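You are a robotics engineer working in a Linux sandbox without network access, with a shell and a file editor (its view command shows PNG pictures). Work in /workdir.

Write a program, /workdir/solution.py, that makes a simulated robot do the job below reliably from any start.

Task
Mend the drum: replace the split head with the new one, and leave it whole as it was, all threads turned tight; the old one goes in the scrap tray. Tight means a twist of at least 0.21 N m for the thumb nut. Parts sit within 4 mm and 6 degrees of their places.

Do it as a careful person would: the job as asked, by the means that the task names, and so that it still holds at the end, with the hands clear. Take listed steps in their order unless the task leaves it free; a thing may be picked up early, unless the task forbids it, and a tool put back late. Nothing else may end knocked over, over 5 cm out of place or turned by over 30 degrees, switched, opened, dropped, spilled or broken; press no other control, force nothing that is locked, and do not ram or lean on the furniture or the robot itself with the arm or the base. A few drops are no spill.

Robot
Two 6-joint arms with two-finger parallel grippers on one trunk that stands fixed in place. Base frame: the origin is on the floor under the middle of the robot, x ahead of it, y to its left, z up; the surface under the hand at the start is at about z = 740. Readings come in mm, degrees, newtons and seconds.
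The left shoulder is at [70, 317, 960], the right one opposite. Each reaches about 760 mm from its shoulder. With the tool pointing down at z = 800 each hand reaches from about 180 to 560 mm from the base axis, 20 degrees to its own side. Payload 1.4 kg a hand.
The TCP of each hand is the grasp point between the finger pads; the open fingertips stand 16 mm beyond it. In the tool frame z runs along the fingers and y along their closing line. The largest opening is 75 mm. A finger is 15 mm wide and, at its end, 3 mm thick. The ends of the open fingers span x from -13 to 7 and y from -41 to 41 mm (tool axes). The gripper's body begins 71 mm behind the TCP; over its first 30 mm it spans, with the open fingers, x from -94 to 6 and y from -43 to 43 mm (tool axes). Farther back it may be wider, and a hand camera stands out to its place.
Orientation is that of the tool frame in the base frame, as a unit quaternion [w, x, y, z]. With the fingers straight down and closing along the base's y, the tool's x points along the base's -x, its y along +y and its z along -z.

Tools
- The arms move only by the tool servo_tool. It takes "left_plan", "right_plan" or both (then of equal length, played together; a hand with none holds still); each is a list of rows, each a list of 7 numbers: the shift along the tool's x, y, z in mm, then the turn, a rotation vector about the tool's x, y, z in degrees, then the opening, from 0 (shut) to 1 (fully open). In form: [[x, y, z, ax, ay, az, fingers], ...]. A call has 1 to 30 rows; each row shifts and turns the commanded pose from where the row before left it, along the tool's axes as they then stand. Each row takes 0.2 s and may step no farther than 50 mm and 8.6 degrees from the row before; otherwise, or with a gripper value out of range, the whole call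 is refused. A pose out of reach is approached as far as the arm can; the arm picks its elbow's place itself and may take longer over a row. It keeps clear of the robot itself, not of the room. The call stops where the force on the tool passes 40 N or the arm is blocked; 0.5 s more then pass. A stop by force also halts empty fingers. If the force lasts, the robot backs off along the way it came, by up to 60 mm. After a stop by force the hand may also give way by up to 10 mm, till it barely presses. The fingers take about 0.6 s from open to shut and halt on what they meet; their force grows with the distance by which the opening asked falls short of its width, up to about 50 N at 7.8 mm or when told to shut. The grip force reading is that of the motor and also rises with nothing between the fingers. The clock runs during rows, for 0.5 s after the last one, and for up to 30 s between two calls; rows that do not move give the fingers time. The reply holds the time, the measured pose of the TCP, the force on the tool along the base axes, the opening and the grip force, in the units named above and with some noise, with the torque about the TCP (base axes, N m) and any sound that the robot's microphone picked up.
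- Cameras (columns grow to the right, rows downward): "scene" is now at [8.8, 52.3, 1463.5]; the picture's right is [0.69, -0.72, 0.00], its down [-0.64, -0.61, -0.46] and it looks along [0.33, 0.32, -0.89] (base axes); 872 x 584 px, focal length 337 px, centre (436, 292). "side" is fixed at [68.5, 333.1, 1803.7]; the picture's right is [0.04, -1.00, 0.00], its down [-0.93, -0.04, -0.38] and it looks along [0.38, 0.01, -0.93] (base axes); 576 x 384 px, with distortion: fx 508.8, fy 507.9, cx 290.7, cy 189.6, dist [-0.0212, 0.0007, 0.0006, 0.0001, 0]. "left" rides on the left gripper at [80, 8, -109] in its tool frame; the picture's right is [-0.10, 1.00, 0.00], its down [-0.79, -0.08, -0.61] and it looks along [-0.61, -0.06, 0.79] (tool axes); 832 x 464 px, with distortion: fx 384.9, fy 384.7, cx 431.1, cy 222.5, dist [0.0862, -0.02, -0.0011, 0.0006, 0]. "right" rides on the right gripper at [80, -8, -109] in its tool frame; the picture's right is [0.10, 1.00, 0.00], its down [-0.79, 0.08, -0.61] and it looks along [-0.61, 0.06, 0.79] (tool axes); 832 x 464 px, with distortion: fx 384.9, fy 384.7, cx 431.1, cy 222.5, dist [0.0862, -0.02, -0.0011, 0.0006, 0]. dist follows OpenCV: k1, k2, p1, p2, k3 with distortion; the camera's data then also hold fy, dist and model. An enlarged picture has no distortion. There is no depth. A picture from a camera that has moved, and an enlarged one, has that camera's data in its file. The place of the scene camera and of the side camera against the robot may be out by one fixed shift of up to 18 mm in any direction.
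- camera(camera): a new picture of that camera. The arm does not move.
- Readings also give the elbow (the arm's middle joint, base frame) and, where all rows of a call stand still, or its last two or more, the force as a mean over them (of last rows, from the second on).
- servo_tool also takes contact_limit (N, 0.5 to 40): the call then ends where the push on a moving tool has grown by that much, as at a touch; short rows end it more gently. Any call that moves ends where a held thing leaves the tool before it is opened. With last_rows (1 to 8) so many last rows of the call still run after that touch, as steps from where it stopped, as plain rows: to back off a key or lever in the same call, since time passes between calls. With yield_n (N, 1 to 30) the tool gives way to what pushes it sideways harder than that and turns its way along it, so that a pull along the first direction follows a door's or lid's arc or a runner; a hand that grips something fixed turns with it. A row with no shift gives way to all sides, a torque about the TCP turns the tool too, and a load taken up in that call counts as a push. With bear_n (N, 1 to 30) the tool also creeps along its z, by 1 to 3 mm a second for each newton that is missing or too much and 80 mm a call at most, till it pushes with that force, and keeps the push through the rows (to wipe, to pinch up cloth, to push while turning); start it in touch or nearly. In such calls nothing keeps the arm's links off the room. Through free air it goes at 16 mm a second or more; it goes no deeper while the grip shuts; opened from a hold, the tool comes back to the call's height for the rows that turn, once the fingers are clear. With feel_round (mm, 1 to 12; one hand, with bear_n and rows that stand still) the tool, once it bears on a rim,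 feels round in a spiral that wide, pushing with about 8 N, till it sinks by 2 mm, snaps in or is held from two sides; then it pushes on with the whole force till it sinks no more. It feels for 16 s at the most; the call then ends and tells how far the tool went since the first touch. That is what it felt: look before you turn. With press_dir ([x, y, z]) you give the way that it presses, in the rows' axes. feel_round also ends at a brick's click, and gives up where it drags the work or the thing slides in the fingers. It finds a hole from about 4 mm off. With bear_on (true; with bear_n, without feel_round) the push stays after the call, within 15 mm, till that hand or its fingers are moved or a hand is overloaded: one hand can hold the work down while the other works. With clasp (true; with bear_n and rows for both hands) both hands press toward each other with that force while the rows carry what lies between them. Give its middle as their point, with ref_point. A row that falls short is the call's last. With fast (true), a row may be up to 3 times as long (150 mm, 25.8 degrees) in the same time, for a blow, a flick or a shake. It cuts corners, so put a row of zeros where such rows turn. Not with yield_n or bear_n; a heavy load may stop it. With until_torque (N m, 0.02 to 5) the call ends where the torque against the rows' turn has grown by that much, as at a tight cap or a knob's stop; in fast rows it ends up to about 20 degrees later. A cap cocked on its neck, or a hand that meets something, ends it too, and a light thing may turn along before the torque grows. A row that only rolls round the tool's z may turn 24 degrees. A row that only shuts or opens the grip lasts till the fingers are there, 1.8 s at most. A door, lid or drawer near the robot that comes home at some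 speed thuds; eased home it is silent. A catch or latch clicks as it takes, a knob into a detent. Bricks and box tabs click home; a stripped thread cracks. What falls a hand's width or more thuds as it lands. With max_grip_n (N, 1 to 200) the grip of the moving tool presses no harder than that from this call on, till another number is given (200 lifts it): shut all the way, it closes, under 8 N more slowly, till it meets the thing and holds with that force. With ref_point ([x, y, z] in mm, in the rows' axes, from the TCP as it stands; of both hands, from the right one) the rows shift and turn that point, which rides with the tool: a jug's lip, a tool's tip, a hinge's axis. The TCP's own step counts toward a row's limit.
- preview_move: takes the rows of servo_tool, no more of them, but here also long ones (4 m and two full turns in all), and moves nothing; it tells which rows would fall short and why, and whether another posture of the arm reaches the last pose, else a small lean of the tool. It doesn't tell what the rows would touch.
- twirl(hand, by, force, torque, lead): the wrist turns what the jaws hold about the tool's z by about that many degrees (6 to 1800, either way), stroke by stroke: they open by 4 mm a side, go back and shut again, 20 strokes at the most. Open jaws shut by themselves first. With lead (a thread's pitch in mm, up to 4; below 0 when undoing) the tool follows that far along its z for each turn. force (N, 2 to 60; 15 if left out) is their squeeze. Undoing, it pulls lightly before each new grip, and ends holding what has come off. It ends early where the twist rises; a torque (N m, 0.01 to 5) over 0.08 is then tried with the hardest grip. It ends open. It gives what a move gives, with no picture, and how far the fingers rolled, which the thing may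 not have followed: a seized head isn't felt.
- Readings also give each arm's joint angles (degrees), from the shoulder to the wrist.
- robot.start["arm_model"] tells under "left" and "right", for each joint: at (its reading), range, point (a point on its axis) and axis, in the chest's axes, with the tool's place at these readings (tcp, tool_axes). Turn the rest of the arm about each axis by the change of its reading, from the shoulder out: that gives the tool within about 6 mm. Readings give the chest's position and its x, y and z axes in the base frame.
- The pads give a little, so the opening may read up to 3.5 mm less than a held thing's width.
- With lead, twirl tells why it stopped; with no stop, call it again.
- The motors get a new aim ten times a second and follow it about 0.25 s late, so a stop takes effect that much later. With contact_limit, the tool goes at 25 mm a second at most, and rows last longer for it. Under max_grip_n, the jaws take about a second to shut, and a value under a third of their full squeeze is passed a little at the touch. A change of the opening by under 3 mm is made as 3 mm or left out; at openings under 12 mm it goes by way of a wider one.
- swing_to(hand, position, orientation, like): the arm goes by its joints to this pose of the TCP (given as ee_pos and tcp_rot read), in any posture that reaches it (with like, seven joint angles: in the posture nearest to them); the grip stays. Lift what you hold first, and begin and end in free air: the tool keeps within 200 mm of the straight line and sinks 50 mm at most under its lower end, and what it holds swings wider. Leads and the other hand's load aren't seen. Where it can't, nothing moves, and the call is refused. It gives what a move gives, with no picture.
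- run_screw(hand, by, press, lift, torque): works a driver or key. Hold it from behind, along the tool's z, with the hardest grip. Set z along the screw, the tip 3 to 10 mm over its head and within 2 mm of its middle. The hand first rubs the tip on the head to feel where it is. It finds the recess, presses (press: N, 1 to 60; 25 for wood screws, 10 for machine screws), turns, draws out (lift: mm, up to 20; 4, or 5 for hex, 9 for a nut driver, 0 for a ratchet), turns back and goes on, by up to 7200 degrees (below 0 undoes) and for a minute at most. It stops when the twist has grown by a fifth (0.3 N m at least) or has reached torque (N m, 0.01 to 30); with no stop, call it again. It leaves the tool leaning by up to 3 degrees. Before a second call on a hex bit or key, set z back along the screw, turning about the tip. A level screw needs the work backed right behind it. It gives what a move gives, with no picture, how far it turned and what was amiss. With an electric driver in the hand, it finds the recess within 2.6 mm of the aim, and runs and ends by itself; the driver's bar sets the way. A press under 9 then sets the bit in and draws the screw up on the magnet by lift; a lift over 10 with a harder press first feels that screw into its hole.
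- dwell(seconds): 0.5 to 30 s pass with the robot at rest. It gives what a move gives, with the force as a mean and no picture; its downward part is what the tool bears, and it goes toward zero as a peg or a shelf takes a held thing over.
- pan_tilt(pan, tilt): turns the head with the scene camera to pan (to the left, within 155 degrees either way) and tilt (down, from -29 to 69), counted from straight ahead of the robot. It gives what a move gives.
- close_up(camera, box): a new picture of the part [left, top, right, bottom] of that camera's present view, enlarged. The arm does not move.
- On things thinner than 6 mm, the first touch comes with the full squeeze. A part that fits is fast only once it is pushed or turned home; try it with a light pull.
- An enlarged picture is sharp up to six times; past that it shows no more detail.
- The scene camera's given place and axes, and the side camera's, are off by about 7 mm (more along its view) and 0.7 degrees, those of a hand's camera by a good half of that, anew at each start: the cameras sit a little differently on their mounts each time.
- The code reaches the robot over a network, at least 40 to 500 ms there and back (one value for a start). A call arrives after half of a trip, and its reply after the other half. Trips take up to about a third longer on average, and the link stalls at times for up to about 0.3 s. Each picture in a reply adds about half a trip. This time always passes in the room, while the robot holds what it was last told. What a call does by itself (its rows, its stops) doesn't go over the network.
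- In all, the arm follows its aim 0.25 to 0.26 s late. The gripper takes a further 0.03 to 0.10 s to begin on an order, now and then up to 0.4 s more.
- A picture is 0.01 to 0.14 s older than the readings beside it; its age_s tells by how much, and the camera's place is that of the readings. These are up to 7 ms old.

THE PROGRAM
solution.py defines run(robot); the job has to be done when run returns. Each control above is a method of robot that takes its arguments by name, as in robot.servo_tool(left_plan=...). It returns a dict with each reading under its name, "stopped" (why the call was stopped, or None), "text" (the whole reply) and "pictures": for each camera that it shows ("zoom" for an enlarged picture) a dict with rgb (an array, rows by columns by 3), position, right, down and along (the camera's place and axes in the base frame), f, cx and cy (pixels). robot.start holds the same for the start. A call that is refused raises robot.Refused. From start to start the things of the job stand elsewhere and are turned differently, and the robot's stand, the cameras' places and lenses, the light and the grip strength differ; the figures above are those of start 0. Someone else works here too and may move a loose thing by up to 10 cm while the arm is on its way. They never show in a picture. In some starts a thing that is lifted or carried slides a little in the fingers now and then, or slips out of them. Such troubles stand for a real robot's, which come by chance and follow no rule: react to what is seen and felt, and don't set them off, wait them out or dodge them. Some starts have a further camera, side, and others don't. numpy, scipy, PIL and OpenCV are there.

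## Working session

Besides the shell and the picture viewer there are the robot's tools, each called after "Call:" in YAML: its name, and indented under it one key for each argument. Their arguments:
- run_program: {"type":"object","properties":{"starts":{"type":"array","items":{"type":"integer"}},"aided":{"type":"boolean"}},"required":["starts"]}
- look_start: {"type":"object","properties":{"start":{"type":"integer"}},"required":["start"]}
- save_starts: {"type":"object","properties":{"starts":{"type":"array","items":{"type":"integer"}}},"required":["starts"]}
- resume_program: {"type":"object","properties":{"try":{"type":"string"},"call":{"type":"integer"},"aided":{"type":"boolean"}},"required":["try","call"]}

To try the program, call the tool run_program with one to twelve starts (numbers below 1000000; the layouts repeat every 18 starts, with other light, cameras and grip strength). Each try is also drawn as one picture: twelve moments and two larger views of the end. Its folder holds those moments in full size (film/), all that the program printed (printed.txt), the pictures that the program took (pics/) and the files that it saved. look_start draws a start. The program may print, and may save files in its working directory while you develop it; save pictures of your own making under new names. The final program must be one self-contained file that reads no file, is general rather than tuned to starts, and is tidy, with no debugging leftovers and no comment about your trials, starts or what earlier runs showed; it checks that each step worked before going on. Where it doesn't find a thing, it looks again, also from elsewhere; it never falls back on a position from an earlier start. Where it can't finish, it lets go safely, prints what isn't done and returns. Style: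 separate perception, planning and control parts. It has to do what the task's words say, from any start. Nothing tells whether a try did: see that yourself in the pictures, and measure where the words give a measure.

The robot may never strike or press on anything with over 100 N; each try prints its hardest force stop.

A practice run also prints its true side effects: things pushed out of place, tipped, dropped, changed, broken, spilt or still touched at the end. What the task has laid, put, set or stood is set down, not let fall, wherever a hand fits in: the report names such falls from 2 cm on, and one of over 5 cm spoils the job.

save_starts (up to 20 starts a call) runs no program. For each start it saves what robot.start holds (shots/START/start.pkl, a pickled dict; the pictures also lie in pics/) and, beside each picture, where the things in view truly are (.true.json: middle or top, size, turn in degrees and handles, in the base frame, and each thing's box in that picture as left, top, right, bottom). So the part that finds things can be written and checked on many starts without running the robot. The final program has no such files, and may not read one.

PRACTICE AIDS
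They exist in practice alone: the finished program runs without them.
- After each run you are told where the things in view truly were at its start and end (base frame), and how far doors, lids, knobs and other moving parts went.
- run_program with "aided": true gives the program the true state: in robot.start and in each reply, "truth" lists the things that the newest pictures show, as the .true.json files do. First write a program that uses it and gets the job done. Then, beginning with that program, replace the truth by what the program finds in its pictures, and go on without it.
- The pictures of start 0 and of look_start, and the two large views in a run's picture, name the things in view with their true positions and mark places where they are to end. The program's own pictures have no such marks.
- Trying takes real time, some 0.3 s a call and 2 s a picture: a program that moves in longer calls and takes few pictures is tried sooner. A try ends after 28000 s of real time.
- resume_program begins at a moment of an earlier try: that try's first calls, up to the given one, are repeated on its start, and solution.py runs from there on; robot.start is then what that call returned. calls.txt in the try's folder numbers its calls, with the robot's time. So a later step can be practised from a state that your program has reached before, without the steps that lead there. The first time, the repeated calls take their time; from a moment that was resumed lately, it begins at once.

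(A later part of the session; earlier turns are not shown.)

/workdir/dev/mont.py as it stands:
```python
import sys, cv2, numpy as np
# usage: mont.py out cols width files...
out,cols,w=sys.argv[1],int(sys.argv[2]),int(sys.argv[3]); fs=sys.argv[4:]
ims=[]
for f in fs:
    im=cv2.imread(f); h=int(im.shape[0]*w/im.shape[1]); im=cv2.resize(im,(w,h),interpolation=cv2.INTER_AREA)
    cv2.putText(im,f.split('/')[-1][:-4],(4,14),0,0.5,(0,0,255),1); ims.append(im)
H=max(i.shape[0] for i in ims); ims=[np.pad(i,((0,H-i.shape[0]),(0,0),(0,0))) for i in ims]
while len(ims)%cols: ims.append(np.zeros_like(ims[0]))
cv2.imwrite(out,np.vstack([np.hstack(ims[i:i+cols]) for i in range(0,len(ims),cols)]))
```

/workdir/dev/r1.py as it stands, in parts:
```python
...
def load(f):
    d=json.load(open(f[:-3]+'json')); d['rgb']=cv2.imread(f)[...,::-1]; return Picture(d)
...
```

```bash
cd /workdir && sed -n 104,215p runs/017_start1/notes.txt | grep -v "route\|back miss" | cut -c1-190 | awk 'NR<14 || NR>48'; echo ======; sed -n 76,92p runs/017_start114/notes.txt | cut -c1-200; sed -n 129,200p runs/017_start114/notes.txt | grep -E "^(ON|run|until|step|open)" | cut -c1-170
```

```text
   pick miss [ 1.72 -0.29  0.75]
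 held # 151 sup 0.69 n 77 moved [-0.4  -0.22  0.46  0.45  0.96 -0.01] origin [ 0.03 -0.42  0.16] tilt 1.3
   true ([478.0, 205.0, 789.0], -99.0, 2) est [477.74 210.12 789.69]
CHECKPOINT picked 151
 held # 153 sup 0.70 n 78 moved [ 0.07  0.15 -0.03  0.44 -0.29 -0.01] origin [-0.06 -0.05  0.06] tilt 1.3
   true ([518.0, 19.0, 858.0], -119.0, 1) est [517.75  21.53 857.81]
 look drum 1.5 # 154 sup 0.52 n 264 sur 2.7 d [-1.1  2.1 -0.1  0.  -0.   1.1] est [419.4  17.2] 92.0 true ([419.0, 12.0, 783.0], -132.0, 0)
INSERT 0 [0. 0. 0.] miss [ 1.87 -1.27 -8.07] F [ 1.6 -0.5  4. ]
   stroke -59.1 end miss [ 1.6   1.87 -1.34] w 28.0 M [-0.08  0.01  0.04] F [-7.3  3.6 -1. ]
 look drum 1.5 # 158 sup 0.41 n 555 sur 1.4 d [0.9 0.  0.2 0.1 0.  0.7] est [417.7  16.3] 93.1 true ([419.0, 12.0, 783.0], -131.0, 0)
ON Mz 0.04 lead [-0.07  1.11 -1.21  0.86 -0.21  0.61] ([518.0, 18.0, 837.0], -178.0, 0) ([417.0, 14.0, 821.0], -131.0, 0)
CHECKPOINT on 159
   stroke -118.8 end miss [-0.14  1.81 -0.36] w 27.8 M [-0.08  0.38  0.  ] F [ 0.7 -0.4 -0.4]
   stroke -119.7 end miss [-0.62 -0.18  0.63] w 28.0 M [-0.11  0.06  0.03] F [-7.2  0.8 -1.4]
 look drum 1.5 # 236 sup 0.48 n 572 sur 1.2 d [-0.1  0.7  0.2  0.1 -0.1  0.3] est [420.4  26.2] 101.6 true ([419.0, 23.0, 783.0], -123.0, 0)
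run 2.03 Mz 0.0 lead [ 0.45  1.17 -1.6   1.26 -0.25  0.72] ([516.0, 43.0, 832.0], 72.0, 0) ([419.0, 23.0, 821.0], -124.0, 0)
   stroke -119.8 end miss [0.04 0.03 0.09] w 27.8 M [0.05 0.21 0.06] F [-7.1  1.4 -1.1]
 look drum 1.5 # 242 sup 0.39 n 580 sur 1.2 d [ 1.3 -0.4 -0.1  0.1 -0.   0.2] est [420.2  25.8] 101.8 true ([419.0, 23.0, 783.0], -123.0, 0)
run 1.70 Mz 0.05 lead [-0.    1.14 -1.41  0.77 -0.31  0.25] ([516.0, 44.0, 832.0], -48.0, 0) ([421.0, 22.0, 821.0], -123.0, 0)
   stroke -120.0 end miss [-0.35 -0.3   0.74] w 28.0 M [0.12 0.   0.06] F [-8.1  1.4 -1.5]
 look drum 1.5 # 248 sup 0.40 n 566 sur 0.4 d [-0.1  0.6  0.2  0.   0.   0.2] est [420.7  26.9] 101.9 true ([419.0, 24.0, 783.0], -123.0, 0)
run 1.37 Mz -0.01 lead [ 0.41  1.13 -1.59  1.21 -0.17  0.47] ([516.0, 44.0, 832.0], -168.0, 0) ([421.0, 22.0, 821.0], -123.0, 0)
   stroke -119.7 end miss [ 1.18 -0.38  0.04] w 28.0 M [ 0.03 -0.28  0.11] F [-12.5   3.   -1.7]
 look drum 1.5 # 254 sup 0.40 n 581 sur 2.5 d [ 1.5 -0.7 -0.1  0.1 -0.   0.8] est [420.3  26.9] 102.1 true ([419.0, 25.0, 783.0], -122.0, 0)
run 1.03 Mz 0.04 lead [ 0.25  0.93 -1.17  0.69 -0.71  0.5 ] ([515.0, 47.0, 831.0], 72.0, 0) ([421.0, 23.0, 821.0], -122.0, 0)
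CHECKPOINT down 255
 look drum 1.5 # 257 sup 0.40 n 581 sur 0.1 d [ 0.1 -0.   0.   0.   0.   0. ] est [420.9  28.1] 102.9 true ([419.0, 25.0, 783.0], -122.0, 0)
   stroke -120.1 end miss [-1.31 -0.43  1.54] w 27.5 M [0.08 0.05 0.07] F [-6.6  0.5 -2.2]
until 0.70 Mz 0.07 lead [ 0.3   1.01 -1.79  1.54  0.16  0.26] ([515.0, 47.0, 831.0], -48.0, 0) ([421.0, 23.0, 821.0], -122.0, 0)
 look drum 1.5 # 263 sup 0.39 n 580 sur 0.2 d [0.1 0.6 0.1 0.  0.  0.1] est [420.9  28.2] 102.9 true ([419.0, 25.0, 783.0], -122.0, 0)
   # 266 servo_tool stopped in row 11 (left hand): the torque grew by the amount asked; the commanded pose is now the measured one ['stopped in row 11 (left hand): the torque grew by the amo
   stroke -51.4 end miss [-1.7   0.17  0.9 ] w 28.0 M [ 0.02  0.06 -0.18] F [0.  0.1 0.5]
until 0.56 Mz -0.18 lead [0. 0. 0. 0. 0. 0.] ([515.0, 47.0, 831.0], -100.0, 0) ([421.0, 23.0, 821.0], -122.0, 0)
   stroke -5.1 end miss [0.02 0.47 0.14] w 28.0 M [ 0.03 -0.26  0.32] F [-5.5  1.1 -1.4]
step Mz 0.32 lead [ 0.47  0.65 -0.88  0.61 -1.65  1.99] ([515.0, 47.0, 831.0], -105.0, 0) ([421.0, 23.0, 821.0], -122.0, 0)
   stroke -5.1 end miss [ 0.08  0.52 -0.03] w 28.0 M [ 0.27 -0.02  0.3 ] F [-3.4 -0.2  0.2]
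step Mz 0.3 lead [ 0.43  0.67 -0.87  0.58 -1.55  1.99] ([515.0, 47.0, 831.0], -110.0, 0) ([421.0, 23.0, 821.0], -122.0, 0)
   stroke -6.1 end miss [ 0.03 -5.47 -0.32] w 28.0 M [ 0.49 -0.41  0.36] F [-5.7 -1.1  0.5]
step Mz 0.36 lead [ 1.01  0.93 -1.22  0.65 -1.29  1.73] ([511.0, 42.0, 831.0], -116.0, 0) ([415.0, 28.0, 821.0], -128.0, 0)
   stroke -6.4 end miss [-0.56 -9.86  0.77] w 28.0 M [ 0.42 -0.52  0.35] F [-7.4 -0.5 -0.6]
step Mz 0.35 lead [ 1.42  0.75 -0.87  0.07 -1.11  1.91] ([507.0, 39.0, 831.0], -122.0, 0) ([410.0, 34.0, 821.0], -134.0, 0)
   stroke -7.0 end miss [ -0.68 -14.8    0.6 ] w 28.0 M [ 0.37 -0.45  0.38] F [-8.1 -1.5  0.7]
step Mz 0.38 lead [ 1.49  0.8  -0.72 -0.89  0.03  2.  ] ([502.0, 35.0, 831.0], -129.0, 2) ([405.0, 43.0, 823.0], -140.0, 2)
   stroke -6.4 end miss [ -1.58 -19.5    0.72] w 28.0 M [ 0.42 -0.37  0.45] F [-10.1  -1.6   0.8]
step Mz 0.45 lead [ 1.67  1.35 -1.68 -0.48  0.46  3.18] ([497.0, 33.0, 831.0], -135.0, 3) ([401.0, 51.0, 825.0], -147.0, 3)
 look drum 1.5 # 281 sup 0.06 n 479 sur 33.1 d [ 4.   8.  -2.   0.4 -0.3  0.7] est [420.5  28.3] 103.0 true ([397.0, 52.0, 783.0], -146.0, 0)
 look drum 6 # 281 sup 0.21 n 451 sur 29.7 d [24.4 17.7 -1.4  0.1 -0.2 -0.6] est [420.5  28.3] 103.0 true ([397.0, 52.0, 783.0], -146.0, 0)
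 look drum 40 # 281 sup 0.33 n 425 sur 3.0 d [ 28.8  15.7   0.3  -0.1   0.  -20.7] est [420.5  28.3] 103.0 true ([397.0, 52.0, 783.0], -146.0, 0)
open Mz 0.08 lead [ 1.22  1.35 -1.52 -0.7   0.8   2.25] ([494.0, 33.0, 831.0], -134.0, 0) ([395.0, 51.0, 821.0], -146.0, 0)
real 800.305046081543
======
 look nut 0 2 # 102 sup 0.67 n 85 sur 0.7 d [ 1.6  0.4  0.2 -0.   0.   0. ] est [ 267.4 -128.6] -0.0 true ([271.0, -127.0, 758.0], 179.0, 0)
   pick miss [1.1  0.45 1.58]
 held # 107 sup 0.62 n 55 moved [-0.5  -0.28  0.04  0.45 -0.08  0.  ] origin [-0.54 -0.52  0.04] tilt 0.8
   true ([271.0, -125.0, 781.0], 179.0, 1) est [ 269.55 -125.65  780.61]
CHECKPOINT picked 107
   route 4 0
 held # 109 sup 0.64 n 56 moved [ 0.41  0.08 -0.8  -0.1   0.02 -0.  ] origin [ 0.42  0.13 -0.8 ] tilt 0.7
   true ([314.0, -69.0, 856.0], -171.0, 1) est [312.07 -68.86 855.96]
 look drum 1.5 # 110 sup 0.44 n 724 sur 2.8 d [-0.2  0.8 -0.9  0.   0.1 -0.3] est [410.8 -67. ] 2.6 true ([414.0, -66.0, 783.0], -134.0, 0)
INSERT 0 [0. 0. 0.] miss [ 0.51 -1.17 -0.44] F [-0.8  1.9  4.9]
 held # 113 sup 0.64 n 56 moved [ 0.02  0.   -0.08 -0.04 -0.   -0.  ] origin [ 0.02  0.02 -0.08] tilt 0.7
   true ([314.0, -69.0, 856.0], -171.0, 1) est [311.3  -69.86 856.41]
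 look drum 1.5 # 114 sup 0.45 n 725 sur 0.7 d [-0.7 -0.6 -0.2  0.   0.  -0.1] est [410.9 -66.5] 2.3 true ([414.0, -66.0, 783.0], -134.0, 0)
INSERT 1 [-0.31  0.7   0.  ] miss [ 1.15 -1.2  -0.44] F [ 3.7 -4.4  8.5]
 held # 117 sup 0.64 n 56 moved [-0.02 -0.02  0.02 -0.08  0.05  0.  ] origin [0.   0.02 0.02] tilt 0.9
   true ([314.0, -70.0, 860.0], -171.0, 1) est [311.59 -70.96 859.8 ]
 look drum 1.5 # 118 sup 0.45 n 734 sur 0.1 d [-0.2 -0.2  0.  -0.  -0.  -0.1] est [410.4 -67.2] 2.2 true ([414.0, -66.0, 783.0], -134.0, 0)
ON Mz 0.06 lead [-0.08 -1.41  0.15  0.19 -0.28  0.58] ([315.0, -68.0, 837.0], 84.0, 0) ([412.0, -67.0, 821.0], -134.0, 0)
run 5.63 Mz 0.02 lead [-0.31 -0.98 -0.16  0.5  -0.24  0.48] ([315.0, -68.0, 836.0], -124.0, 0) ([412.0, -67.0, 821.0], -134.0, 0)
run 5.05 Mz 0.04 lead [-0.2  -1.3   0.93 -0.35 -0.29  0.54] ([315.0, -68.0, 836.0], 28.0, 0) ([412.0, -67.0, 821.0], -134.0, 0)
run 4.47 Mz 0.02 lead [-0.25 -1.02  0.45 -0.03 -0.19  0.47] ([315.0, -68.0, 835.0], 178.0, 0) ([412.0, -67.0, 821.0], -134.0, 0)
run 3.88 Mz 0.04 lead [ 0.02 -1.    0.03  0.45 -0.27  0.96] ([314.0, -68.0, 834.0], -31.0, 0) ([411.0, -68.0, 821.0], -134.0, 0)
run 3.30 Mz 0.06 lead [-0.16 -1.17  0.58 -0.23  0.14  0.94] ([314.0, -68.0, 834.0], 120.0, 0) ([411.0, -68.0, 821.0], -134.0, 0)
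run 2.72 Mz 0.05 lead [-0.21 -1.09  0.63 -0.04  0.03  0.93] ([313.0, -68.0, 833.0], -89.0, 0) ([410.0, -68.0, 821.0], -135.0, 0)
run 2.14 Mz 0.04 lead [-0.05 -0.93  0.09  0.26 -0.17  0.91] ([313.0, -68.0, 833.0], 62.0, 0) ([410.0, -68.0, 821.0], -135.0, 0)
run 1.56 Mz 0.02 lead [-0.08 -1.17  0.51 -0.22  0.18  0.68] ([313.0, -68.0, 832.0], -147.0, 0) ([410.0, -68.0, 821.0], -135.0, 0)
run 0.98 Mz 0.06 lead [ 0.02 -0.93  0.44  0.01  0.25  0.78] ([312.0, -68.0, 831.0], 4.0, 0) ([409.0, -69.0, 821.0], -135.0, 0)
until 0.40 Mz 0.03 lead [ 0.38 -1.16  0.51  0.07 -0.32  1.24] ([312.0, -69.0, 831.0], 155.0, 0) ([409.0, -69.0, 821.0], -135.0, 0)
until 0.27 Mz -0.2 lead [0. 0. 0. 0. 0. 0.] ([312.0, -69.0, 831.0], 111.0, 0) ([409.0, -69.0, 821.0], -135.0, 0)
step Mz 0.3 lead [-0.38  1.07 -1.31  0.82  0.5   3.14] ([312.0, -69.0, 831.0], 107.0, 0) ([409.0, -69.0, 821.0], -135.0, 0)
step Mz 0.31 lead [-0.48  1.05 -1.28  0.83  0.57  3.39] ([312.0, -69.0, 831.0], 104.0, 0) ([409.0, -69.0, 821.0], -135.0, 0)
step Mz 0.3 lead [-0.5   0.57 -0.43  0.15  0.66  3.13] ([312.0, -69.0, 831.0], 100.0, 0) ([409.0, -69.0, 821.0], -135.0, 0)
step Mz 0.62 lead [-0.58  0.97 -1.14  0.54  0.62  4.89] ([312.0, -69.0, 831.0], 98.0, 0) ([409.0, -69.0, 821.0], -135.0, 0)
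open Mz 0.04 lead [-0.09  0.94 -1.05  0.47  0.21  1.74] ([312.0, -69.0, 831.0], 98.0, 0) ([409.0, -69.0, 821.0], -135.0, 0)
```

```bash
cd /workdir && ls runs/002_start0/pics | head -20; ls view | head -50; python3 - <<'E'
import pickle
for r in ('017_start1','017_start114'):
    L=pickle.load(open(f'runs/{r}/log.pkl','rb'))
    t=L[0][2]['truth']; t=t['things'] if isinstance(t,dict) else t
    print(r,[(x['name'],x['centre'],x['yaw']) for x in t if x['name'] in('thumb nut','drum hoop') and 'centre' in x])
E
grep -n "OFF\|STOOD" runs/017_start1/notes.txt runs/017_start114/notes.txt | cut -c1-200
```

```text
000_left.json
000_left.png
000_right.json
000_right.png
000_scene.json
000_scene.png
000_side.json
000_side.png
001_zoom.json
001_zoom.png
002_zoom.json
002_zoom.png
003_zoom.json
003_zoom.png
004_zoom.json
004_zoom.png
005_zoom.json
005_zoom.png
D.pkl
a.png
b.png
fits004.pkl
m.png
m1.png
maps.png
o_003_right.png
o_004_zoom.png
o_007_right.png
o_008_zoom.png
o_010_right.png
o_011_zoom.png
o_016_left.png
o_019_left.png
o_021_left.png
o_023_left.png
o_026_left.png
o_028_left.png
o_030_left.png
o_033_left.png
o_035_left.png
o_037_left.png
o_040_left.png
o_042_left.png
o_044_left.png
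o_047_left.png
o_049_left.png
o_051_left.png
o_054_left.png
o_056_left.png
o_058_left.png
o_061_left.png
o_063_left.png
o_065_left.png
o_067_left.png
o_070_left.png
o_072_left.png
o_075_left.png
o_077_left.png
o_079_left.png
o_082_left.png
o_084_left.png
scenes0.png
scenes1.png
scenes2.png
017_start1 [('drum hoop', [417.0, 7.0, 821.0], -135.0), ('thumb nut', [417.0, -92.0, 831.0], -135.0), ('thumb nut', [516.0, 7.0, 831.0], -135.0), ('thumb nut', [417.0, 106.0, 831.0], -135.0), ('thumb nut', [318.0, 7.0, 831.0], -135.0)]
017_start114 [('drum hoop', [417.0, -64.0, 821.0], -135.0), ('thumb nut', [417.0, -163.0, 831.0], -135.0), ('thumb nut', [516.0, -64.0, 831.0], -135.0), ('thumb nut', [417.0, 35.0, 831.0], -135.0), ('thumb nut', [318.0, -64.0, 831.0], -135.0)]
runs/017_start1/notes.txt:93:OFF Mz 0.03 lead [ 0.19 -0.78 -1.23  0.65 -0.14  0.47] ([515.0, 18.0, 859.0], -104.0, 1) ([417.0, 14.0, 821.0], -132.0, 0)
runs/017_start1/notes.txt:100:STOOD Mz 0.01 lead [ 0.07 -0.74 -0.76  0.47 -0.05  0.13] ([478.0, 204.0, 758.0], -99.0, 0) ([417.0, 14.0, 821.0], -132.0, 0)
runs/017_start114/notes.txt:66:OFF Mz -0.03 lead [ 0.21  0.04 -0.26  0.33  0.34 -0.14] ([315.0, -67.0, 857.0], -106.0, 2) ([413.0, -67.0, 821.0], -134.0, 0)
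runs/017_start114/notes.txt:73:STOOD Mz -0.03 lead [-0.1  -1.75  0.36 -0.02  0.1  -0.3 ] ([271.0, -127.0, 758.0], 179.0, 0) ([413.0, -67.0, 821.0], -134.0, 0)
```

```bash
cd /workdir && python3 dev/mont.py view/m.png 2 800 runs/002_start0/pics/001_zoom.png runs/002_start0/pics/002_zoom.png runs/002_start0/pics/003_zoom.png runs/002_start0/pics/004_zoom.png
```

```text
(no output)
```

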